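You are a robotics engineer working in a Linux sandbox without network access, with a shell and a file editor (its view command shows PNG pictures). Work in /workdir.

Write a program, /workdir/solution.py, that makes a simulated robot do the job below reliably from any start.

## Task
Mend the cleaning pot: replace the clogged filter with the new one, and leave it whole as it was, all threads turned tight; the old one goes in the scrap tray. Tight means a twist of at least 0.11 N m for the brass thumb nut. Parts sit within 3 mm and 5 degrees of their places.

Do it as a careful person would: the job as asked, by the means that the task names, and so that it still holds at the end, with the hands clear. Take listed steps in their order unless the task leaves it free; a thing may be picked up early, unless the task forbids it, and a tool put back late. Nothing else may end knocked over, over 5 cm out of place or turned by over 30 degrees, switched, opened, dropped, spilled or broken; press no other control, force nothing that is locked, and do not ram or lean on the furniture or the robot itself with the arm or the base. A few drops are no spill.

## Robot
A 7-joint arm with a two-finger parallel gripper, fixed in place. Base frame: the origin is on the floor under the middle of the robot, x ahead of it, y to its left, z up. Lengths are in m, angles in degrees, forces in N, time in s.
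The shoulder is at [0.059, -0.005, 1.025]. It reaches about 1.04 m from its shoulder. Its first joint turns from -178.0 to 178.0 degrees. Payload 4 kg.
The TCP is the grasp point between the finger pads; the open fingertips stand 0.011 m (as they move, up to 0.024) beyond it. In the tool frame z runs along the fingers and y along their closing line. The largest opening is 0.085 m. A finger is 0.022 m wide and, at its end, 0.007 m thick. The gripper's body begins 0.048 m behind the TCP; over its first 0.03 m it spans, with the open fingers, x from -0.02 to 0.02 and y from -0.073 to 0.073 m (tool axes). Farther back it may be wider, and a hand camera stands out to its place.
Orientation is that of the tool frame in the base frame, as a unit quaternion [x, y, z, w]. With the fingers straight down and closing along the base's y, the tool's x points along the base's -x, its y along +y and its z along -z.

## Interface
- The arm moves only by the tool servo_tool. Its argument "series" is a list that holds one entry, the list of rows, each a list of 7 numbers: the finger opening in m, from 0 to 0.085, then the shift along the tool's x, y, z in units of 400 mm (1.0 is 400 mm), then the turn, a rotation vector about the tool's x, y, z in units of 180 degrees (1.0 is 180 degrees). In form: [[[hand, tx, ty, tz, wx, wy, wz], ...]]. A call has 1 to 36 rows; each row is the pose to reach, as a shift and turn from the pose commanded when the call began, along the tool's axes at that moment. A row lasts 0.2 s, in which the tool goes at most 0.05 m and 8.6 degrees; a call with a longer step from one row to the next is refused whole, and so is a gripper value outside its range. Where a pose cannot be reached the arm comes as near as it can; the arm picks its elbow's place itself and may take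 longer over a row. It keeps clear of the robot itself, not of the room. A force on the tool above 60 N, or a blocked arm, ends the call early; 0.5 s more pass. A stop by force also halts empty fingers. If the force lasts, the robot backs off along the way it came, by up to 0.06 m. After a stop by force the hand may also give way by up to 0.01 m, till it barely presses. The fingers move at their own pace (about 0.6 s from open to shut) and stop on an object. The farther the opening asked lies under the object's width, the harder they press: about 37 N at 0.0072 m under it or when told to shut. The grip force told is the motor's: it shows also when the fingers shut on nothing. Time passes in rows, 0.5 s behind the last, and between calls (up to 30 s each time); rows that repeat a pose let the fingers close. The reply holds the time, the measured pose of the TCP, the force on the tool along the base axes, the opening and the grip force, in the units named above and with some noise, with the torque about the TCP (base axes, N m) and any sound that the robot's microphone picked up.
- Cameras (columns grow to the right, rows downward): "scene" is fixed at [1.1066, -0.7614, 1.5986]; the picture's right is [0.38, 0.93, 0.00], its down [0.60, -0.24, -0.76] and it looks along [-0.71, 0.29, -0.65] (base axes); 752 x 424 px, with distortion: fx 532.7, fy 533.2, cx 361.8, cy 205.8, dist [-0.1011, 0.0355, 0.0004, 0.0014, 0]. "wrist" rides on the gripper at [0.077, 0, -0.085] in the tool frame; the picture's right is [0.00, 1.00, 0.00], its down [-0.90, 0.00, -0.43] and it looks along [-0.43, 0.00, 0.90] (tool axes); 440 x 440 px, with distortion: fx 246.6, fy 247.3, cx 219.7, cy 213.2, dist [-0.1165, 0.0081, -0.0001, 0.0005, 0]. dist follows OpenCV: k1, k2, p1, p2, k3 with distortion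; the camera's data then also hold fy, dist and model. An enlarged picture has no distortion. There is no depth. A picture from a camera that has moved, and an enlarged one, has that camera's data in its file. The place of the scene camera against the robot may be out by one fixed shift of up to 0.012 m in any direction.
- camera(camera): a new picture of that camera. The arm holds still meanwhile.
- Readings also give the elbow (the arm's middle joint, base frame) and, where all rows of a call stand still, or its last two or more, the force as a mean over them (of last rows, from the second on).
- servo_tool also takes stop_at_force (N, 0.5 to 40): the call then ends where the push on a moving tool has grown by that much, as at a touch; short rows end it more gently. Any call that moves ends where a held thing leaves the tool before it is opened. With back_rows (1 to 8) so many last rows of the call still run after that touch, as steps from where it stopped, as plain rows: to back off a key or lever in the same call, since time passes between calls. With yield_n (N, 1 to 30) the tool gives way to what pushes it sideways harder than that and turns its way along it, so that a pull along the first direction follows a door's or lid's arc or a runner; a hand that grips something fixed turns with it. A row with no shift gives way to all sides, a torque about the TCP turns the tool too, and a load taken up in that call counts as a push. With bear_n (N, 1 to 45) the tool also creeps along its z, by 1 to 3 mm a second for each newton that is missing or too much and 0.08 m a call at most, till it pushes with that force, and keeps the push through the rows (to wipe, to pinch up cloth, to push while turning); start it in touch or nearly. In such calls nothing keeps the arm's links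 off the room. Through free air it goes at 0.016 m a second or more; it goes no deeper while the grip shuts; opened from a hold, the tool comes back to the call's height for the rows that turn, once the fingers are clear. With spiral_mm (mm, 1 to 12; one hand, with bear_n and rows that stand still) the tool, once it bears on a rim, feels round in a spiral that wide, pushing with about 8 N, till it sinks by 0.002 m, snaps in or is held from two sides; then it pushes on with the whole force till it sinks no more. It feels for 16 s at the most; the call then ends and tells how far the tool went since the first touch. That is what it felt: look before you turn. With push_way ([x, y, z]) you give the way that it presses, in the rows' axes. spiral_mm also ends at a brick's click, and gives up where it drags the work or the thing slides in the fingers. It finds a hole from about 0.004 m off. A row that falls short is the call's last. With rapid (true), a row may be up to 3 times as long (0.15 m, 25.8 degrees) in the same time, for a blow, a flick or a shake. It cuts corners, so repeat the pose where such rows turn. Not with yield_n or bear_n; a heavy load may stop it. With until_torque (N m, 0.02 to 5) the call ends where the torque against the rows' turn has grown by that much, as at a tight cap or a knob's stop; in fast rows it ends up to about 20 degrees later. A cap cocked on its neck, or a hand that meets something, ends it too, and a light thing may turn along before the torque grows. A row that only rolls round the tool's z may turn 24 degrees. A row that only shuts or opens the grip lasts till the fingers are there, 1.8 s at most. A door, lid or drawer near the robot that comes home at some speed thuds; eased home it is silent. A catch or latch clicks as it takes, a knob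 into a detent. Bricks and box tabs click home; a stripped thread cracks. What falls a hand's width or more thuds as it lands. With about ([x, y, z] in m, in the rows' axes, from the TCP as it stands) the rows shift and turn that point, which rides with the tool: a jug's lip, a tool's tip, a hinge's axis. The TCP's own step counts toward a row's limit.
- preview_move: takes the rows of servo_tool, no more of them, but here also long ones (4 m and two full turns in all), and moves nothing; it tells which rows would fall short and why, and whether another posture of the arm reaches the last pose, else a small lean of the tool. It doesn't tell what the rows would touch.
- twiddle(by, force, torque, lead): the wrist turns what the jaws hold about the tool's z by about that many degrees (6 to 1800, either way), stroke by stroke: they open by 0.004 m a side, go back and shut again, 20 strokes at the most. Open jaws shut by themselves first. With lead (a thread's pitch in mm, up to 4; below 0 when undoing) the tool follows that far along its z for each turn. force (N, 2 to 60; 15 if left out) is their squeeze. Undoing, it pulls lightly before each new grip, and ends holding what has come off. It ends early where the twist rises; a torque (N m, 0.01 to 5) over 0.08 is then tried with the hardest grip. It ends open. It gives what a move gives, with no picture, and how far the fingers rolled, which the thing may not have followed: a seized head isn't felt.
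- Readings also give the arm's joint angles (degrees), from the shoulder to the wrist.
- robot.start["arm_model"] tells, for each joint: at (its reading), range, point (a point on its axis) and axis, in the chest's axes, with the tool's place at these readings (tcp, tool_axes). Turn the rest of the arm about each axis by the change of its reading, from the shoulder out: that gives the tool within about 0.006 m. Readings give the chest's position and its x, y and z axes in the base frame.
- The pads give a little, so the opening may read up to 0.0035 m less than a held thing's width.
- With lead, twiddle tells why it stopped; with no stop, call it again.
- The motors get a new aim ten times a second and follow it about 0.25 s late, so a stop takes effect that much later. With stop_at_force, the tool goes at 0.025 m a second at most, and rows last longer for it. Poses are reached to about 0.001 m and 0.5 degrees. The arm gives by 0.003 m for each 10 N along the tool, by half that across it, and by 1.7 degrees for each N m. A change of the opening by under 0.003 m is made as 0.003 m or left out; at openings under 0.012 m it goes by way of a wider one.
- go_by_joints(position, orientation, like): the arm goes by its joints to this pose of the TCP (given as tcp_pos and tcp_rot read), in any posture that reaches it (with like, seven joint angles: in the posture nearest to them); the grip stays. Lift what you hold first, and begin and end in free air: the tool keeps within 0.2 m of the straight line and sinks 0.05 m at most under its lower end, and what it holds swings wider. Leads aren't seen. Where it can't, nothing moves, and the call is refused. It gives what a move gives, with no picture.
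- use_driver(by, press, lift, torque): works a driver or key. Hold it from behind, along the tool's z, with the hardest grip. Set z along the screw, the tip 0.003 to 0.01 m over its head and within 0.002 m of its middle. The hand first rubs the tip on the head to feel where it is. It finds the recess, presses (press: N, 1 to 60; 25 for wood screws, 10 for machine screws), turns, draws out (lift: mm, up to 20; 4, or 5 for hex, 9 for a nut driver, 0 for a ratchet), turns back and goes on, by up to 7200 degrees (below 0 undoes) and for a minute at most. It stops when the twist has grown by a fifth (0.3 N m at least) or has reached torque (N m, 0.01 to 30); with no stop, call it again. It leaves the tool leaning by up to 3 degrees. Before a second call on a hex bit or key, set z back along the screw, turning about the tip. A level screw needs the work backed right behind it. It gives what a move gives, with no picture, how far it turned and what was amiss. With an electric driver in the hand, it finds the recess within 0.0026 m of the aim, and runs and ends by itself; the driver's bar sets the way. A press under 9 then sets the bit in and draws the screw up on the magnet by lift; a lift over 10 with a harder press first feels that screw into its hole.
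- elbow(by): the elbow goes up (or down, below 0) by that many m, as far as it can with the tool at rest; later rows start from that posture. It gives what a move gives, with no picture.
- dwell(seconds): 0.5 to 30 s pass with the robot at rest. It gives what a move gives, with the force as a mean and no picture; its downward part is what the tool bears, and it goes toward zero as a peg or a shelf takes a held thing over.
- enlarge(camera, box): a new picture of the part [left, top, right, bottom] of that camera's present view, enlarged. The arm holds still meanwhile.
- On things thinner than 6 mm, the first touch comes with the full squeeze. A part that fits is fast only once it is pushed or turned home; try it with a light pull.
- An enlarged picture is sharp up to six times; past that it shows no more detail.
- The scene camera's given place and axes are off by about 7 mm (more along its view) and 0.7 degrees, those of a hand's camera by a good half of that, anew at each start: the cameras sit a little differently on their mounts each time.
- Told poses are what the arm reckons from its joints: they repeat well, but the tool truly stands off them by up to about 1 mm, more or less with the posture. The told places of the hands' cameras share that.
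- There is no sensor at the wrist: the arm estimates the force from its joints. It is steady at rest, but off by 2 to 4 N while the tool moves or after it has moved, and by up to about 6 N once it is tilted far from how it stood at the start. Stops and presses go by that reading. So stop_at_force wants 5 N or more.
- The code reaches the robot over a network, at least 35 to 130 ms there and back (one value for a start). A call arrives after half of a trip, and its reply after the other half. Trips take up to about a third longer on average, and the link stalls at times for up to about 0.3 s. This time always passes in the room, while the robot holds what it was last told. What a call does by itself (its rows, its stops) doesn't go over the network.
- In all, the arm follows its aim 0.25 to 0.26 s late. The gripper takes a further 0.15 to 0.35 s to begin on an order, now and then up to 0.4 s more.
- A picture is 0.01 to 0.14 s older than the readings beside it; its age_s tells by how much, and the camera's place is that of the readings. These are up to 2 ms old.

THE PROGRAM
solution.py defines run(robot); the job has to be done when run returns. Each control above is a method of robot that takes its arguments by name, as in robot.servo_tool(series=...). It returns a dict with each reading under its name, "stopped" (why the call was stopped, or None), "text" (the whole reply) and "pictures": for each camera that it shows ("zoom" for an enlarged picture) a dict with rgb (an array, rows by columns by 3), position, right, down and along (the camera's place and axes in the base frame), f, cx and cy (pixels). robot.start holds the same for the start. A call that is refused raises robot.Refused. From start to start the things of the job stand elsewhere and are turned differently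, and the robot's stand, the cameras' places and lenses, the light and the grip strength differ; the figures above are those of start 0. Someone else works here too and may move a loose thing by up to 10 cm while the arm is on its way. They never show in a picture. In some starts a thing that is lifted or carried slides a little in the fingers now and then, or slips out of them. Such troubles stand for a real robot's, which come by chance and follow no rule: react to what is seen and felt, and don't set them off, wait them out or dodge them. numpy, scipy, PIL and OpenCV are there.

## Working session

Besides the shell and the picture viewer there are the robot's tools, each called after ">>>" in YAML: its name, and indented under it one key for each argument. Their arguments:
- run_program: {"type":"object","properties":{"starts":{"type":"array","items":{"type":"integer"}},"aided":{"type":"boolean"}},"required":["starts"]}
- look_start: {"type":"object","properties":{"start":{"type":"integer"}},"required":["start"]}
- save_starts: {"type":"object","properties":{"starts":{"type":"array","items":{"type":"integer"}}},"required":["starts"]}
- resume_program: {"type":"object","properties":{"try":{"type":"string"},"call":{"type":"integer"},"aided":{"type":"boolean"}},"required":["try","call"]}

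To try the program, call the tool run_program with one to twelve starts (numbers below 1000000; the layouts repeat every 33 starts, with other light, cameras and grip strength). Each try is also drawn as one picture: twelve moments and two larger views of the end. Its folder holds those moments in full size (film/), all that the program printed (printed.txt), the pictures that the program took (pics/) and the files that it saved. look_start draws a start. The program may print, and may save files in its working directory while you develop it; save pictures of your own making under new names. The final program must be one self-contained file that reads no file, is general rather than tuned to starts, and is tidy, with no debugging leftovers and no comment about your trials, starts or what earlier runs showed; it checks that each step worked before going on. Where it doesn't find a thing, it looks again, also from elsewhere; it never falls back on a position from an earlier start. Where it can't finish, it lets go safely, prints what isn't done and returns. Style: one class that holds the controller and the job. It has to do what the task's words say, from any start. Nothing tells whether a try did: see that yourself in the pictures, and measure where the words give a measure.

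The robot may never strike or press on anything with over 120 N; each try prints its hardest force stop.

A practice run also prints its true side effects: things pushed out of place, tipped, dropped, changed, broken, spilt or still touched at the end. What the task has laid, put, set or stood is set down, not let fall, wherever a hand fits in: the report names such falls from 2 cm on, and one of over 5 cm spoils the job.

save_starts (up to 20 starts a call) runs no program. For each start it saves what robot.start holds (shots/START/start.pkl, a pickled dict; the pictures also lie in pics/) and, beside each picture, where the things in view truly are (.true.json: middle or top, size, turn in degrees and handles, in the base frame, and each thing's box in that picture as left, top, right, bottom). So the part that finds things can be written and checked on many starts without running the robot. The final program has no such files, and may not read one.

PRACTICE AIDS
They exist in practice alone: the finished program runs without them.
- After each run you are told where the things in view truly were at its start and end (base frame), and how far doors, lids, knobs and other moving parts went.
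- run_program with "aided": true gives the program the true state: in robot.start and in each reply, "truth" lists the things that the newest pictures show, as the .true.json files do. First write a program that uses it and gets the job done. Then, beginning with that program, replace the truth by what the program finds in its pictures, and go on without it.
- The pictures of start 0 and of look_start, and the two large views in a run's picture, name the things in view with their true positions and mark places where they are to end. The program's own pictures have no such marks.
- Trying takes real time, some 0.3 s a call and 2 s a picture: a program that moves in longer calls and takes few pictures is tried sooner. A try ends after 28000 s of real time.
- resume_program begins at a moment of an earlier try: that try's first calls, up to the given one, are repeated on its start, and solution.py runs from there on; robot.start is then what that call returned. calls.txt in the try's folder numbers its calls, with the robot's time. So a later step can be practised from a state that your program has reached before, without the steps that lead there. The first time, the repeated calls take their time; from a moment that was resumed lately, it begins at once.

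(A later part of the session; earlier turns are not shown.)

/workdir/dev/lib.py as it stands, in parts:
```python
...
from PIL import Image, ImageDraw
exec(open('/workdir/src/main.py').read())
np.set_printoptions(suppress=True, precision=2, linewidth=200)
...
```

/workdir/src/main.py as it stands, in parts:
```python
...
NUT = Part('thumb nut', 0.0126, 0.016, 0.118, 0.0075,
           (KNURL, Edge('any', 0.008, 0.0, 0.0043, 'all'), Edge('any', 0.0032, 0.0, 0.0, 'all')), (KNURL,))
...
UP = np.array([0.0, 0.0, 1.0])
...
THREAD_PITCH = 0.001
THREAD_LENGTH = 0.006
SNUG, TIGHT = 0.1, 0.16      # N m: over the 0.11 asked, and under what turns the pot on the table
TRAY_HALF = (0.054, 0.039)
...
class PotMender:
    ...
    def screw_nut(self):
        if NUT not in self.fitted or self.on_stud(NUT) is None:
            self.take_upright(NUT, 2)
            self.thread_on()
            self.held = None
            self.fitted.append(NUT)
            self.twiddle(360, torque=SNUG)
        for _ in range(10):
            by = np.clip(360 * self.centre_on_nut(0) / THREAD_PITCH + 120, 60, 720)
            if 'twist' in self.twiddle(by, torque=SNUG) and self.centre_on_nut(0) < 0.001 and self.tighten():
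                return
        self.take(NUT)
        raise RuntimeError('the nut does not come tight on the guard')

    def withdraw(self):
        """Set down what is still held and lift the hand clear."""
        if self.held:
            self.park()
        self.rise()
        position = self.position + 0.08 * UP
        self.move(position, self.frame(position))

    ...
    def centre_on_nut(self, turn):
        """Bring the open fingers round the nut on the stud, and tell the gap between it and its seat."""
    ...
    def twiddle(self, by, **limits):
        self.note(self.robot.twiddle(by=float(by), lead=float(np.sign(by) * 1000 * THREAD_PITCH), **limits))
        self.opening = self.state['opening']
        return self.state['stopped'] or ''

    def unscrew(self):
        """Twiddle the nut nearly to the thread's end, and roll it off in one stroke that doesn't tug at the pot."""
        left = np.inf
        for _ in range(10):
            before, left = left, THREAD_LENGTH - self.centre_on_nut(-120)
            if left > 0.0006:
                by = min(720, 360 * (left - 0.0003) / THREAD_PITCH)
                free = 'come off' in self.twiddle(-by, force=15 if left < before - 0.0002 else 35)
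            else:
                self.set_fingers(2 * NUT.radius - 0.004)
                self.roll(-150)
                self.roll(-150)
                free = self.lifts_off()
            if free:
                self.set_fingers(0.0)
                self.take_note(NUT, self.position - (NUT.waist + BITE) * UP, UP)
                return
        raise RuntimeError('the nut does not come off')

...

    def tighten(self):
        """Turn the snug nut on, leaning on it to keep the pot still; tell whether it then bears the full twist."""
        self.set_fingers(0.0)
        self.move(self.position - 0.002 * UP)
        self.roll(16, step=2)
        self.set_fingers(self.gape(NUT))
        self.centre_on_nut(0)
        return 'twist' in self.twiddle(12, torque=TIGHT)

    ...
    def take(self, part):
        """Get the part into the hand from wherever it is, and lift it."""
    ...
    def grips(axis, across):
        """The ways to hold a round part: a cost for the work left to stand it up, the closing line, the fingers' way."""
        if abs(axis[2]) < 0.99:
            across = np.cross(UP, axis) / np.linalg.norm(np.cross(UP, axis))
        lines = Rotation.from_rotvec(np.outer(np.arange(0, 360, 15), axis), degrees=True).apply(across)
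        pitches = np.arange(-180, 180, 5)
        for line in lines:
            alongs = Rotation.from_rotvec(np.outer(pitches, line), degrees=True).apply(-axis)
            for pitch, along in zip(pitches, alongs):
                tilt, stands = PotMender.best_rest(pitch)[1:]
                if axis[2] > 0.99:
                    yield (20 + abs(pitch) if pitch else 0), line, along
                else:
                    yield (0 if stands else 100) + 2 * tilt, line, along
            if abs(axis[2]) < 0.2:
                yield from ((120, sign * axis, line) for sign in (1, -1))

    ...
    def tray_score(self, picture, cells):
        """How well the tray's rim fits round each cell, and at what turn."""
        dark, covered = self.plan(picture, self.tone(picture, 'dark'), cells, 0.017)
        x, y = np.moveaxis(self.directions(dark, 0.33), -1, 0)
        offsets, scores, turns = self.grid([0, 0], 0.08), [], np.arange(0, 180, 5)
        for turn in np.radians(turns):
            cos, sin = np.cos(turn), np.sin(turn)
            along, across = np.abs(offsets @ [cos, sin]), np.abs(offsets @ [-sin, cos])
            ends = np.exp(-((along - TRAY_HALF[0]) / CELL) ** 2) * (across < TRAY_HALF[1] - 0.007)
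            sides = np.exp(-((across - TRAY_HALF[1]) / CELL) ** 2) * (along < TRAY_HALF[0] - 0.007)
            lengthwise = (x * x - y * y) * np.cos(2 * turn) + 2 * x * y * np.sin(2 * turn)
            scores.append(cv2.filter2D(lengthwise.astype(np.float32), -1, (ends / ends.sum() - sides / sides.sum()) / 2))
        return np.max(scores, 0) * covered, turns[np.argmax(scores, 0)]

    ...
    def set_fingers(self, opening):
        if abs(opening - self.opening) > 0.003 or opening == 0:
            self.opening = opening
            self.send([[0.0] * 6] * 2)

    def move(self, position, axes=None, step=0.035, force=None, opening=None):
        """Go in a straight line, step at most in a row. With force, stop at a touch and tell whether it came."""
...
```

```bash
cd /workdir && cp src/main.py dev/main_022.py && python - <<'E'
s=open('src/main.py').read()
old=s[s.index("        for _ in range(10):\n            by = np.clip(360 * self.centre_on_nut(0)"):s.index("    def withdraw(self):")]
new='''        if not any(self.run_down() for _ in range(8)):
            self.take(NUT)
            raise RuntimeError('the nut does not run down to the guard')
        if not any(self.tighten() for _ in range(4)):
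            raise RuntimeError('the nut does not bear the full twist')

'''
s=s.replace(old,new)
s=s.replace('''    def tighten(self):
''','''    def run_down(self):
        """Twiddle the nut on by up to two turns, and tell whether it is then snug on the guard."""
        by = np.clip(360 * self.centre_on_nut(0) / THREAD_PITCH + 120, 60, 720)
        return 'twist' in self.twiddle(by, torque=SNUG) and self.centre_on_nut(0) < 0.001

    def tighten(self):
''')
s=s.replace('''        self.set_fingers(0.0)
        self.move(self.position - 0.002 * UP)
''','''        self.centre_on_nut(0)
        self.set_fingers(0.0)
        self.move(self.position - 0.002 * UP)
''')
s=s.replace("SNUG, TIGHT = 0.1, 0.16      # N m: over the 0.11 asked, and under what turns the pot on the table","SNUG, TIGHT = 0.1, 0.15      # N m: tight is well over the 0.11 asked, and under what turns the pot on the table")
open('src/main.py','w').write(s)
E
sed -n '/def screw_nut/,/def withdraw/p;/def run_down/,/handling parts/p' src/main.py; awk 'length>120{print FILENAME": "FNR": "length}' src/main.py; cat dev/exp4.py
```

```text
    def screw_nut(self):
        if NUT not in self.fitted or self.on_stud(NUT) is None:
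            self.take_upright(NUT, 2)
            self.thread_on()
            self.held = None
            self.fitted.append(NUT)
            self.twiddle(360, torque=SNUG)
        if not any(self.run_down() for _ in range(8)):
            self.take(NUT)
            raise RuntimeError('the nut does not run down to the guard')
        if not any(self.tighten() for _ in range(4)):
            raise RuntimeError('the nut does not bear the full twist')

    def withdraw(self):
    def run_down(self):
        """Twiddle the nut on by up to two turns, and tell whether it is then snug on the guard."""
        by = np.clip(360 * self.centre_on_nut(0) / THREAD_PITCH + 120, 60, 720)
        return 'twist' in self.twiddle(by, torque=SNUG) and self.centre_on_nut(0) < 0.001

    def tighten(self):
        """Turn the snug nut on, leaning on it to keep the pot still; tell whether it then bears the full twist."""
        self.centre_on_nut(0)
        self.set_fingers(0.0)
        self.move(self.position - 0.002 * UP)
        self.roll(16, step=2)
        self.set_fingers(self.gape(NUT))
        self.centre_on_nut(0)
        return 'twist' in self.twiddle(12, torque=TIGHT)

    # ------------------------------------------------------------------ handling parts
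src/main.py: 464: 121
src/main.py: 807: 121

def quick_unscrew(self):
    for k in range(7):
        if k % 3 == 0: self.centre_on_nut(-120)
        self.set_fingers(0.021); PotMender.roll(self, -150); PotMender.roll(self, -150); self.set_fingers(0.036)
        self.send([[0, 0, 0, 0, 0, j * 20 / 180] for j in range(1, 8)] + [[0, 0, 0, 0, 0, 150 / 180]]); self.send([[0, 0, 0, 0, 0, j * 20 / 180] for j in range(1, 8)] + [[0, 0, 0, 0, 0, 150 / 180]])
    PotMender.unscrew(self)
Dev.unscrew = quick_unscrew
def drop(m, rng, tilt, near):
    part = m.held.part
    a = m.heading(m.pot) + 180 + rng.uniform(-120, 120); d = np.array([np.cos(np.radians(a)), np.sin(np.radians(a)), 0])
    p = m.pot + d * rng.uniform(*near) + CRUISE * UP
    m.travel(p, m.frame(p, 0, tilt))
    m.held = None; m.opening = 0.05
    v = rng.uniform(0, 0.02)
    m.send([[*(d * v * k) @ m.axes / 0.4, 0, 0, 0] for k in range(1, 5)])
    m.places[part] = m.on_table(m.position); m.state = m.robot.dwell(seconds=3)
    m.robot.camera(camera='scene')
    m.p('X drop', part.name, 'from pot %.3f' % np.linalg.norm((p - m.pot)[:2]), 'tilt %.0f' % tilt, m.true(part), 'pot', m.pot)
def job(m):
    seed = round(abs(m.robot.start["pictures"]["scene"]["position"][0]) * 1e4) + SALT; rng = np.random.default_rng(seed)
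    part = PARTS[seed % len(PARTS)]
    for name, step in [('pot', m.study_pot), ('tray', m.find_tray), ('new', lambda: m.find(NEW))]: m.persist(name, step)
    if part is not NEW:
        m.persist('nut', lambda: m.take(NUT))
    if part in (GUARD, OLD):
        m.persist('nut', lambda: m.put_aside(NUT))
    if part is OLD:
        m.persist('guard', lambda: m.put_aside(GUARD))
    m.persist('take', lambda: m.take(part))
    while m.state['clock'] < LIMIT:
        t = m.state['clock']
        drop(m, rng, rng.choice([0, 0, 20, 40]), (0.0, 0.2) if part is not NEW else (0.04, 0.2))
        ok = m.persist('recover', (lambda: m.take(OLD)) if part is OLD else (lambda: m.take_upright(part, 2 if part is NUT else 20)))
        m.robot.camera(camera='wrist')
        m.p('X result', ok, '%.0fs' % (m.state['clock'] - t), m.true(part), m.held and m.held_pose())
        if not ok: break
```

```bash
cd /workdir && python - <<'E'
s=open('src/main.py').read()
s=s.replace('''"""The ways to hold a round part: a cost for the work left to stand it up, the closing line, the fingers' way."""''','''"""The ways to hold a round part, as (work left to stand it up, closing line, the fingers' way)."""''')
s=s.replace('''            scores.append(cv2.filter2D(lengthwise.astype(np.float32), -1, (ends / ends.sum() - sides / sides.sum()) / 2))
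''','''            rim = (ends / ends.sum() - sides / sides.sum()) / 2
            scores.append(cv2.filter2D(lengthwise.astype(np.float32), -1, rim))
''')
open('src/main.py','w').write(s)
E
awk 'length>120{print FILENAME": "FNR": "length}' src/main.py; (cat src/main.py dev/tail.py dev/exp4.py; echo "SALT = 0; LIMIT = 600; PARTS = [NUT, GUARD, NEW, OLD]") > solution.py
```

```text
(no output)
```

>>> run_program:
  starts: [1,4,14,26,2,8,11,5]
  aided: true

```text
start 1: the program ran to its end; ended at 374 s after 236 calls; force stops 0; side effects: filter nut is still touched; picture: runs/025_start1/film.png
truly, at the start (base frame, m): cleaning pot middle [0.29, -0.44, 0.803], turned -173.0 degrees; new filter middle [0.401, -0.489, 0.753], turned -83.0 degrees; blue filter guard middle [0.287, -0.44, 0.843], turned -173.0 degrees; brass thumb nut middle [0.287, -0.44, 0.866], turned -173.0 degrees; clogged filter middle [0.287, -0.44, 0.841], turned -173.0 degrees; scrap tray top [0.121, -0.494, 0.744], turned -178.0 degrees
truly, at the end (base frame, m): cleaning pot middle [0.295, -0.445, 0.803], turned -125.0 degrees; new filter middle [0.401, -0.489, 0.753], turned -83.0 degrees; blue filter guard middle [0.293, -0.448, 0.843], turned -126.0 degrees; brass thumb nut middle [0.227, -0.324, 0.921], turned 16.0 degrees; scrap tray top [0.121, -0.494, 0.744], turned -178.0 degrees; scrap tray middle [0.121, -0.494, 0.749], turned -178.0 degrees
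Traceback (most recent call last):

start 4: the program ran to its end; ended at 638 s after 390 calls; force stops 0; side effects: filter guard is still touched; picture: runs/025_start4/film.png
truly, at the start (base frame, m): cleaning pot middle [0.28, -0.663, 0.803], turned 164.0 degrees; new filter middle [0.375, -0.584, 0.753], turned -92.0 degrees; blue filter guard middle [0.276, -0.662, 0.843], turned 164.0 degrees; brass thumb nut middle [0.276, -0.662, 0.866], turned 164.0 degrees; scrap tray top [0.068, -0.587, 0.744], turned -168.0 degrees
truly, at the end (base frame, m): cleaning pot middle [0.279, -0.664, 0.803], turned 165.0 degrees; new filter middle [0.375, -0.584, 0.753], turned -92.0 degrees; blue filter guard middle [0.088, -0.503, 0.915], turned -17.0 degrees; brass thumb nut middle [0.234, -0.494, 0.748], turned -145.0 degrees; clogged filter middle [0.276, -0.663, 0.841], turned 164.0 degrees; scrap tray top [0.067, -0.586, 0.744], turned -168.0 degrees; scrap tray middle [0.067, -0.586, 0.749], turned -168.0 degrees
Setback (recover): the guard slipped out of the fingers
Setback (recover): the guard slipped out of the fingers

start 14: the program ran to its end; ended at 538 s after 403 calls; force stops 0; side effects: none; picture: runs/025_start14/film.png
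truly, at the start (base frame, m): cleaning pot middle [0.299, -0.556, 0.803], turned -175.0 degrees; new filter middle [0.417, -0.568, 0.753], turned -59.0 degrees; blue filter guard middle [0.295, -0.556, 0.843], turned -175.0 degrees; brass thumb nut middle [0.295, -0.556, 0.866], turned -175.0 degrees; clogged filter middle [0.295, -0.556, 0.841], turned -175.0 degrees; scrap tray top [0.146, -0.551, 0.744], turned -149.0 degrees
truly, at the end (base frame, m): cleaning pot middle [0.296, -0.558, 0.803], turned -171.0 degrees; new filter middle [0.417, -0.568, 0.753], turned -59.0 degrees; blue filter guard middle [0.293, -0.559, 0.843], turned -171.0 degrees; scrap tray top [0.146, -0.551, 0.744], turned -149.0 degrees; scrap tray middle [0.146, -0.551, 0.749], turned -149.0 degrees
Setback (recover): the thumb nut is nowhere to be seen
Setback (recover): the thumb nut is nowhere to be seen
Setback (recover): the thumb nut is nowhere to be seen
Setback (recover): the thumb nut is nowhere to be seen
Setback (recover): the thumb nut is nowhere to be seen
Setback (recover): the thumb nut is nowhere to be seen
Setback (recover): the thumb nut is nowhere to be seen
Setback (recover): the thumb nut is nowhere to be seen

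start 26: the program ran to its end; ended at 626 s after 395 calls; force stops 0; side effects: new filter is still touched; picture: runs/025_start26/film.png
truly, at the start (base frame, m): cleaning pot middle [0.311, -0.598, 0.803], turned 177.0 degrees; new filter middle [0.438, -0.543, 0.753], turned -78.0 degrees; blue filter guard middle [0.307, -0.597, 0.843], turned 177.0 degrees; brass thumb nut middle [0.307, -0.597, 0.866], turned 177.0 degrees; clogged filter middle [0.307, -0.597, 0.841], turned 177.0 degrees; scrap tray top [0.12, -0.525, 0.744], turned -168.0 degrees; scrap tray middle [0.12, -0.525, 0.749], turned -168.0 degrees
truly, at the end (base frame, m): cleaning pot middle [0.311, -0.598, 0.803], turned 177.0 degrees; new filter middle [0.258, -0.43, 0.916], turned -75.0 degrees; blue filter guard middle [0.307, -0.597, 0.843], turned 177.0 degrees; brass thumb nut middle [0.307, -0.597, 0.866], turned 177.0 degrees; clogged filter middle [0.307, -0.597, 0.841], turned 177.0 degrees; scrap tray top [0.12, -0.525, 0.744], turned -168.0 degrees; scrap tray middle [0.12, -0.525, 0.749], turned -168.0 degrees
Setback (recover): the fingers did not close on the new filter
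Setback (recover): the new filter slipped out of the fingers

start 2: the program ran to its end; ended at 886 s after 626 calls; force stops 0; side effects: filter guard on the floor; picture: runs/025_start2/film.png
truly, at the start (base frame, m): cleaning pot middle [0.374, -0.55, 0.803], turned -175.0 degrees; new filter middle [0.378, -0.633, 0.753], turned -79.0 degrees; blue filter guard middle [0.371, -0.55, 0.843], turned -175.0 degrees; brass thumb nut middle [0.371, -0.55, 0.866], turned -175.0 degrees; scrap tray top [0.093, -0.604, 0.744], turned 169.0 degrees
truly, at the end (base frame, m): cleaning pot middle [0.375, -0.55, 0.803], turned -175.0 degrees; new filter middle [0.378, -0.633, 0.753], turned -79.0 degrees; blue filter guard middle [0.611, -0.082, 0.018], turned 107.0 degrees; brass thumb nut middle [0.232, -0.444, 0.748], turned -114.0 degrees; clogged filter middle [0.371, -0.55, 0.841], turned -175.0 degrees; scrap tray top [0.093, -0.604, 0.744], turned 169.0 degrees; scrap tray middle [0.093, -0.604, 0.749], turned 169.0 degrees
Setback (recover): the guard is nowhere to be seen
Setback (recover): the guard is nowhere to be seen
Setback (recover): the guard is nowhere to be seen
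Setback (recover): the guard is nowhere to be seen
Setback (recover): the guard is nowhere to be seen
Setback (recover): the guard is nowhere to be seen
Setback (recover): the guard is nowhere to be seen
Setback (recover): the guard is nowhere to be seen

start 8: the program ran to its end; ended at 757 s after 545 calls; force stops 0; side effects: filter guard on the floor; picture: runs/025_start8/film.png
truly, at the start (base frame, m): cleaning pot middle [0.293, -0.647, 0.803], turned 134.0 degrees; new filter middle [0.433, -0.565, 0.753], turned -61.0 degrees; blue filter guard middle [0.291, -0.644, 0.843], turned 134.0 degrees; brass thumb nut middle [0.291, -0.644, 0.866], turned 134.0 degrees; clogged filter middle [0.291, -0.644, 0.841], turned 134.0 degrees; scrap tray top [0.141, -0.555, 0.744], turned 163.0 degrees
truly, at the end (base frame, m): cleaning pot middle [0.293, -0.647, 0.803], turned 134.0 degrees; new filter middle [0.433, -0.565, 0.753], turned -61.0 degrees; brass thumb nut middle [0.333, -0.475, 0.748], turned -164.0 degrees; clogged filter middle [0.291, -0.645, 0.841], turned 134.0 degrees; scrap tray top [0.141, -0.555, 0.744], turned 163.0 degrees; scrap tray middle [0.141, -0.555, 0.749], turned 163.0 degrees
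Setback (recover): the guard is no longer where it was
Setback (recover): the guard is nowhere to be seen
Setback (recover): the guard is nowhere to be seen
Setback (recover): the guard is nowhere to be seen
Setback (recover): the guard is nowhere to be seen
Setback (recover): the guard is nowhere to be seen
Setback (recover): the guard is nowhere to be seen
Setback (recover): the guard is nowhere to be seen
Setback (recover): the guard is nowhere to be seen

start 11: the program ran to its end; ended at 625 s after 475 calls; force stops 0; side effects: filter guard on the floor; picture: runs/025_start11/film.png
truly, at the start (base frame, m): cleaning pot middle [0.248, -0.598, 0.803], turned -107.0 degrees; new filter middle [0.369, -0.529, 0.753], turned -102.0 degrees; blue filter guard middle [0.247, -0.602, 0.843], turned -107.0 degrees; brass thumb nut middle [0.247, -0.602, 0.866], turned -107.0 degrees; clogged filter middle [0.247, -0.602, 0.841], turned -107.0 degrees; scrap tray top [0.061, -0.537, 0.744], turned -161.0 degrees; scrap tray middle [0.061, -0.537, 0.749], turned -161.0 degrees
truly, at the end (base frame, m): cleaning pot middle [0.249, -0.595, 0.803], turned -104.0 degrees; new filter middle [0.375, -0.534, 0.753], turned -104.0 degrees; brass thumb nut middle [0.228, -0.425, 0.748], turned -53.0 degrees; clogged filter middle [0.248, -0.599, 0.841], turned -102.0 degrees; scrap tray top [0.06, -0.537, 0.744], turned -161.0 degrees; scrap tray middle [0.06, -0.537, 0.749], turned -161.0 degrees
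Setback (recover): the pot is nowhere to be seen
Setback (recover): the pot is nowhere to be seen
Setback (recover): the pot is nowhere to be seen
Setback (recover): the pot is nowhere to be seen
Setback (recover): the pot is nowhere to be seen
Setback (recover): the pot is nowhere to be seen
Setback (recover): the pot is nowhere to be seen
Setback (recover): the pot is nowhere to be seen

start 5: the program ran to its end; ended at 816 s after 539 calls; force stops 0; side effects: old filter is still touched; old filter was dropped, not set down; picture: runs/025_start5/film.png
truly, at the start (base frame, m): cleaning pot middle [0.154, -0.651, 0.803], turned 149.0 degrees; new filter middle [0.344, -0.641, 0.753], turned -99.0 degrees; blue filter guard middle [0.151, -0.65, 0.843], turned 149.0 degrees; brass thumb nut middle [0.151, -0.65, 0.866], turned 149.0 degrees; scrap tray top [0.015, -0.638, 0.744], turned 180.0 degrees
truly, at the end (base frame, m): cleaning pot middle [0.153, -0.65, 0.803], turned 149.0 degrees; new filter middle [0.344, -0.641, 0.753], turned -99.0 degrees; blue filter guard middle [0.258, -0.51, 0.755], turned 162.0 degrees; brass thumb nut middle [0.107, -0.479, 0.748], turned -160.0 degrees; clogged filter middle [-0.008, -0.617, 0.916], turned 17.0 degrees; scrap tray top [0.015, -0.636, 0.744], turned 179.0 degrees; scrap tray middle [0.015, -0.636, 0.749], turned 179.0 degrees
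Setback (recover): the hand met something on its way down
Setback (recover): the clogged filter is nowhere to be seen
Setback (recover): the arm stopped short: out of reach
```

```bash
cd /workdir; for s in 1 4 14 26 2 8 11 5; do echo == $s; grep -E " X |Setback|Traceback|Error" runs/025_start$s/log.txt | cut -c1-230 | uniq; done; tail -30 runs/025_start1/log.txt | cut -c1-220
```

```text
== 1
 193.6 X drop thumb nut from pot 0.181 tilt 40 ('TRUE', [0.336, -0.811, 0.753], 121.0, 90) pot [ 0.29 -0.45  0.74]
 280.1 X result True 98s ('TRUE', [0.298, -0.626, 0.916], -53.0, 0) (array([ 0.3 , -0.63,  0.91]), array([0., 0., 1.]))
 288.0 X drop thumb nut from pot 0.096 tilt 20 ('TRUE', [-0.161, -0.936, 0.753], -109.0, 90) pot [ 0.29 -0.45  0.74]
 370.4 X result True 90s ('TRUE', [0.298, -0.625, 0.917], 6.0, 1) (array([ 0.3 , -0.63,  0.91]), array([-0.,  0.,  1.]))
Traceback (most recent call last):
RuntimeError: the arm stopped short: out of reach
== 4
 254.5 X drop guard from pot 0.037 tilt 20 ('TRUE', [0.103, -0.639, 0.758], -179.0, 90) pot [ 0.28 -0.66  0.74]
 343.9 X result True 96s ('TRUE', [0.339, -0.5, 0.915], 44.0, 0) (array([ 0.34, -0.5 ,  0.9 ]), array([-0., -0.,  1.]))
 351.7 X drop guard from pot 0.135 tilt 0 ('TRUE', [0.129, -0.778, 0.755], 15.0, 180) pot [ 0.28 -0.66  0.74]
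Setback (recover): the guard slipped out of the fingers
 501.0 X result True 157s ('TRUE', [0.342, -0.499, 0.916], -4.0, 0) (array([ 0.34, -0.5 ,  0.9 ]), array([-0., -0.,  1.]))
 508.3 X drop guard from pot 0.006 tilt 40 ('TRUE', [0.04, -0.704, 0.758], 23.0, 90) pot [ 0.28 -0.66  0.74]
 566.0 X result True 65s ('TRUE', [0.337, -0.504, 0.915], 4.0, 0) (array([ 0.34, -0.5 ,  0.9 ]), array([-0., -0.,  1.]))
 573.6 X drop guard from pot 0.180 tilt 40 ('TRUE', [0.214, -0.62, 0.755], 27.0, 180) pot [ 0.28 -0.66  0.74]
Setback (recover): the guard slipped out of the fingers
 638.1 X result True 72s ('TRUE', [0.088, -0.503, 0.915], -17.0, 0) (array([ 0.09, -0.5 ,  0.9 ]), array([-0., -0.,  1.]))
== 14
 207.7 X drop thumb nut from pot 0.022 tilt 20 ('TRUE', [0.843, -1.018, 0.753], 5.0, 90) pot [ 0.29 -0.56  0.74]
Setback (recover): the thumb nut is nowhere to be seen
 536.4 X result False 340s  None
== 26
  82.6 X drop new filter from pot 0.112 tilt 0 ('TRUE', [0.246, -0.526, 0.753], -115.0, 90) pot [ 0.31 -0.6   0.74]
 138.3 X result True 63s ('TRUE', [0.268, -0.427, 0.916], 179.0, 0) (array([ 0.27, -0.43,  0.9 ]), array([0., 0., 1.]))
 146.6 X drop new filter from pot 0.066 tilt 0 ('TRUE', [0.228, -0.6, 0.753], 150.0, 90) pot [ 0.31 -0.6   0.74]
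 248.6 X result True 110s ('TRUE', [0.363, -0.433, 0.918], 53.0, 0) (array([ 0.36, -0.43,  0.9 ]), array([0., 0., 1.]))
 257.6 X drop new filter from pot 0.132 tilt 40 ('TRUE', [0.248, -0.642, 0.753], 99.0, 90) pot [ 0.31 -0.6   0.74]
 360.4 X result True 112s ('TRUE', [0.264, -0.427, 0.915], 47.0, 1) (array([ 0.26, -0.43,  0.9 ]), array([-0., -0.,  1.]))
 367.8 X drop new filter from pot 0.054 tilt 40 ('TRUE', [0.424, -0.573, 0.753], 175.0, 90) pot [ 0.31 -0.6   0.74]
 414.8 X result True 54s ('TRUE', [0.27, -0.426, 0.916], -136.0, 0) (array([ 0.27, -0.43,  0.9 ]), array([ 0., -0.,  1.]))
 422.0 X drop new filter from pot 0.107 tilt 0 ('TRUE', [0.407, -0.53, 0.753], -130.0, 0) pot [ 0.31 -0.6   0.74]
 437.8 X result True 23s ('TRUE', [0.407, -0.531, 0.917], -131.0, 0) (array([ 0.41, -0.53,  0.9 ]), array([ 0., -0.,  1.]))
 447.0 X drop new filter from pot 0.188 tilt 20 ('TRUE', [0.119, -0.547, 0.757], 107.0, 0) pot [ 0.31 -0.6   0.74]
Setback (recover): the fingers did not close on the new filter
 481.2 X result True 43s ('TRUE', [0.119, -0.548, 0.909], 108.0, 1) (array([ 0.12, -0.55,  0.9 ]), array([-0.,  0.,  1.]))
 488.9 X drop new filter from pot 0.120 tilt 0 ('TRUE', [0.352, -0.452, 0.753], 61.0, 0) pot [ 0.31 -0.6   0.74]
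 504.6 X result True 23s ('TRUE', [0.352, -0.452, 0.916], 60.0, 0) (array([ 0.35, -0.45,  0.9 ]), array([0., 0., 1.]))
 512.8 X drop new filter from pot 0.072 tilt 20 ('TRUE', [0.241, -0.654, 0.753], 9.0, 90) pot [ 0.31 -0.6   0.74]
Setback (recover): the new filter slipped out of the fingers
 625.4 X result True 121s ('TRUE', [0.258, -0.43, 0.916], -75.0, 0) (array([ 0.26, -0.43,  0.9 ]), array([ 0., -0.,  1.]))
== 2
 254.5 X drop guard from pot 0.150 tilt 0 ('TRUE', [0.612, -0.325, 0.755], -156.0, 0) pot [ 0.37 -0.55  0.74]
 281.2 X result True 34s ('TRUE', [0.612, -0.325, 0.915], -157.0, 0) (array([ 0.61, -0.33,  0.9 ]), array([ 0., -0.,  1.]))
 290.8 X drop guard from pot 0.145 tilt 0 ('TRUE', [0.185, -0.472, 0.758], 180.0, 90) pot [ 0.37 -0.55  0.74]
 451.6 X result True 170s ('TRUE', [0.314, -0.384, 0.915], -71.0, 0) (array([ 0.31, -0.38,  0.9 ]), array([-0.,  0.,  1.]))
 458.9 X drop guard from pot 0.187 tilt 0 ('TRUE', [0.509, -0.409, 0.755], -59.0, 0) pot [ 0.37 -0.55  0.74]
 474.5 X result True 23s ('TRUE', [0.509, -0.408, 0.917], -59.0, 0) (array([ 0.51, -0.41,  0.9 ]), array([-0., -0.,  1.]))
 482.1 X drop guard from pot 0.198 tilt 40 ('TRUE', [0.562, -0.472, 0.755], -79.0, 0) pot [ 0.37 -0.55  0.74]
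 499.5 X result True 25s ('TRUE', [0.563, -0.471, 0.915], -79.0, 0) (array([ 0.56, -0.47,  0.9 ]), array([0., 0., 1.]))
 507.6 X drop guard from pot 0.119 tilt 0 ('TRUE', [0.612, -0.086, 0.018], 107.0, 90) pot [ 0.37 -0.55  0.74]
Setback (recover): the guard is nowhere to be seen
 883.7 X result False 384s ('TRUE', [0.611, -0.082, 0.018], 107.0, 90) None
== 8
 239.5 X drop guard from pot 0.089 tilt 0 ('TRUE', [0.401, -0.562, 0.755], 132.0, 0) pot [ 0.29 -0.65  0.74]
 259.2 X result True 26s ('TRUE', [0.402, -0.562, 0.916], 132.0, 0) (array([ 0.4 , -0.56,  0.9 ]), array([0., 0., 1.]))
 268.3 X drop guard from pot 0.057 tilt 40 ('TRUE', [0.225, -0.634, 0.761], -118.0, 26) pot [ 0.29 -0.65  0.74]
Setback (recover): the guard is no longer where it was
 345.0 X result True 86s ('TRUE', [0.254, -0.477, 0.915], -114.0, 0) (array([ 0.25, -0.48,  0.9 ]), array([0., 0., 1.]))
 351.9 X drop guard from pot 0.112 tilt 0 ('TRUE', [0.297, -0.529, 0.755], -107.0, 0) pot [ 0.29 -0.65  0.74]
 369.6 X result True 25s ('TRUE', [0.297, -0.529, 0.915], -106.0, 0) (array([ 0.3 , -0.53,  0.9 ]), array([-0.  , -0.01,  1.  ]))
 379.0 X drop guard from pot 0.035 tilt 40 ('TRUE', [0.31, -0.579, 0.758], 47.0, 90) pot [ 0.29 -0.65  0.74]
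 468.6 X result True 99s ('TRUE', [0.244, -0.476, 0.915], 121.0, 0) (array([ 0.24, -0.48,  0.9 ]), array([-0., -0.,  1.]))
 474.9 X drop guard from pot 0.114 tilt 20 ('TRUE', [0.281, -0.155, 0.015], -27.0, 180) pot [ 0.29 -0.65  0.74]
Setback (recover): the guard is nowhere to be seen
 755.0 X result False 286s  None
== 11
 234.7 X drop guard from pot 0.120 tilt 0 ('TRUE', [0.333, -0.513, 0.755], -160.0, 180) pot [ 0.25 -0.6   0.74]
 319.3 X result True 91s ('TRUE', [0.321, -0.439, 0.916], 15.0, 0) (array([ 0.32, -0.44,  0.9 ]), array([0., 0., 1.]))
 326.2 X drop guard from pot 0.055 tilt 0 ('TRUE', [0.122, -0.47, 0.755], 49.0, 180) pot [ 0.25 -0.6   0.74]
 418.5 X result True 99s ('TRUE', [0.325, -0.435, 0.914], -135.0, 0) (array([ 0.33, -0.43,  0.9 ]), array([-0., -0.,  1.]))
 424.8 X drop guard from pot 0.148 tilt 0 ('TRUE', [0.372, -0.466, 0.755], -128.0, 0) pot [ 0.25 -0.6   0.74]
 440.5 X result True 22s ('TRUE', [0.371, -0.466, 0.915], -129.0, 0) (array([ 0.37, -0.47,  0.9 ]), array([-0.,  0.,  1.]))
 447.8 X drop guard from pot 0.155 tilt 40 ('TRUE', [0.355, -0.499, 0.755], -127.0, 0) pot [ 0.25 -0.6   0.74]
 469.5 X result True 29s ('TRUE', [0.355, -0.5, 0.916], -127.0, 0) (array([ 0.35, -0.5 ,  0.9 ]), array([ 0., -0.,  1.]))
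 476.2 X drop guard from pot 0.010 tilt 0 ('TRUE', [0.86, 0.283, 0.023], -52.0, 144) pot [ 0.25 -0.6   0.74]
Setback (recover): the pot is nowhere to be seen
 624.3 X result False 155s  None
== 5
 280.9 X drop clogged filter from pot 0.192 tilt 20 ('TRUE', [0.035, -0.513, 0.753], -173.0, 90) pot [ 0.15 -0.65  0.74]
 307.6 X result True 35s ('TRUE', [0.035, -0.512, 0.915], -172.0, 90) (array([ 0.04, -0.52,  0.91]), array([-0.13,  0.99,  0.  ]))
 315.5 X drop clogged filter from pot 0.065 tilt 0 ('TRUE', [0.029, -0.62, 0.757], -148.0, 90) pot [ 0.15 -0.65  0.74]
Setback (recover): the hand met something on its way down
 343.4 X result True 36s ('TRUE', [0.029, -0.62, 0.915], -148.0, 90) (array([ 0.03, -0.63,  0.92]), array([-0.55,  0.84, -0.  ]))
 351.9 X drop clogged filter from pot 0.176 tilt 40 ('TRUE', [0.379, -0.711, 0.753], 32.0, 90) pot [ 0.15 -0.65  0.74]
 366.8 X result True 23s ('TRUE', [0.378, -0.713, 0.916], 35.0, 94) (array([ 0.38, -0.72,  0.92]), array([-0.53,  0.85, -0.07]))
 376.5 X drop clogged filter from pot 0.196 tilt 0 ('TRUE', [-0.069, -0.738, 0.753], -39.0, 90) pot [ 0.15 -0.65  0.74]
 399.9 X result True 33s ('TRUE', [-0.07, -0.738, 0.917], -53.0, 85) (array([-0.08, -0.75,  0.92]), array([ 0.65,  0.76, -0.07]))
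 407.3 X drop clogged filter from pot 0.111 tilt 0 ('TRUE', [0.039, -0.639, 0.757], -10.0, 90) pot [ 0.15 -0.65  0.74]
 422.5 X result True 23s ('TRUE', [0.039, -0.64, 0.916], -9.0, 90) (array([ 0.04, -0.62,  0.92]), array([-0.15, -0.99,  0.  ]))
 431.1 X drop clogged filter from pot 0.103 tilt 0 ('TRUE', [0.039, -0.617, 0.757], -176.0, 90) pot [ 0.15 -0.65  0.74]
 557.3 X result True 135s ('TRUE', [0.042, -0.616, 0.912], -174.0, 90) (array([ 0.04, -0.63,  0.91]), array([-0.08,  1.  , -0.  ]))
 564.1 X drop clogged filter from pot 0.135 tilt 0 ('TRUE', [-0.007, -0.62, 0.757], 19.0, 90) pot [ 0.15 -0.65  0.74]
Setback (recover): the clogged filter is nowhere to be seen
Setback (recover): the arm stopped short: out of reach
 816.2 X result True 259s ('TRUE', [-0.008, -0.617, 0.916], 17.0, 91) (array([-0.01, -0.62,  0.92]), array([-0.95, -0.31, -0.01]))
 306.9   held thumb nut [-0.46  9.37 19.35] [-0. -1. -0.] 0.0156 j567 [41.6, 33.3, 57.3]
 321.9   stop move<set_down<park<take_upright [0.2997, -0.6241, 0.77] [1.3, 1.4, 0.9] stopped in row 13: the force on the tool []
 327.5   recognise 39 thumb nut [ 297.97 -624.38  740.2 ] (array([ 306.55, -620.22,  752.8 ]), array([-0.94, -0.35,  0.  ]), 'q 0.82') ('TRUE', [0.299, -0.622, 0.753], -69.0, 90)
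 327.5   plan [ 286.83 -627.47  767.35] turn -90 lean [-0.21 40.  ] room 80.1
 336.4   settle grasp<take<take_upright [-0.27 -0.27 -0.05] 0.0s
 337.7   held thumb nut [-6.48 -0.26 24.6 ] [ 0.77 -0.   -0.64] 0.0255 j567 [14.7, 78.8, -81.0]
 351.5   stop move<set_down<park<take_upright [0.2828, -0.6227, 0.7633] [1.5, 0.0, 2.0] stopped in row 11: the force on the tool []
 359.5   recognise 42 thumb nut [ 297.97 -624.38  740.2 ] (array([ 297.71, -626.57,  740.2 ]), array([0., 0., 1.]), 'q 0.99') ('TRUE', [0.297, -0.626, 0.748], 7.0, 0)
 359.5   plan [ 297.71 -626.57  766.7 ] turn 0 lean [0. 0.] room 49.0
 366.7   fit 43 shift_of<grasp<take<take_upright d [-0.02  0.55  0.  ] q 0.99
 367.5   settle grasp<take<take_upright [0.19 0.07 0.5 ] 0.8s
 368.8   held thumb nut [-0.11  0.27 26.4 ] [-0. -0. -1.] 0.0255 j567 [49.4, 75.5, -20.5]
 370.4 X result True 90s ('TRUE', [0.298, -0.625, 0.917], 6.0, 1) (array([ 0.3 , -0.63,  0.91]), array([-0.,  0.,  1.]))
 374.4   stop move<travel<drop<job [0.222, -0.3157, 0.9357] [5.0, 0.2, -2.6]  ['out of reach, approached as far as the arm can: row 14 (row 14: joint 4 at its end (1 is at the shoulder); short by 0.012 m and 1.0 degrees)
Traceback (most recent call last):
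  File "solution.py", line 1244, in run
    try: job(m)
         ~~~^^^
  File "solution.py", line 1282, in job
    drop(m, rng, rng.choice([0, 0, 20, 40]), (0.0, 0.2) if part is not NEW else (0.04, 0.2))
    ~~~~^^^^^^^^^^^^^^^^^^^^^^^^^^^^^^^^^^^^^^^^^^^^^^^^^^^^^^^^^^^^^^^^^^^^^^^^^^^^^^^^^^^^
  File "solution.py", line 1262, in drop
    m.travel(p, m.frame(p, 0, tilt))
    ~~~~~~~~^^^^^^^^^^^^^^^^^^^^^^^^
  File "solution.py", line 1160, in travel
    self.move(above, axes, step=0.025 if self.held else 0.04, opening=opening)
    ~~~~~~~~~^^^^^^^^^^^^^^^^^^^^^^^^^^^^^^^^^^^^^^^^^^^^^^^^^^^^^^^^^^^^^^^^^
  File "solution.py", line 1141, in move
    raise RuntimeError(f'the arm stopped short: {self.state["stopped"] or "out of reach"}')
RuntimeError: the arm stopped short: out of reach
```

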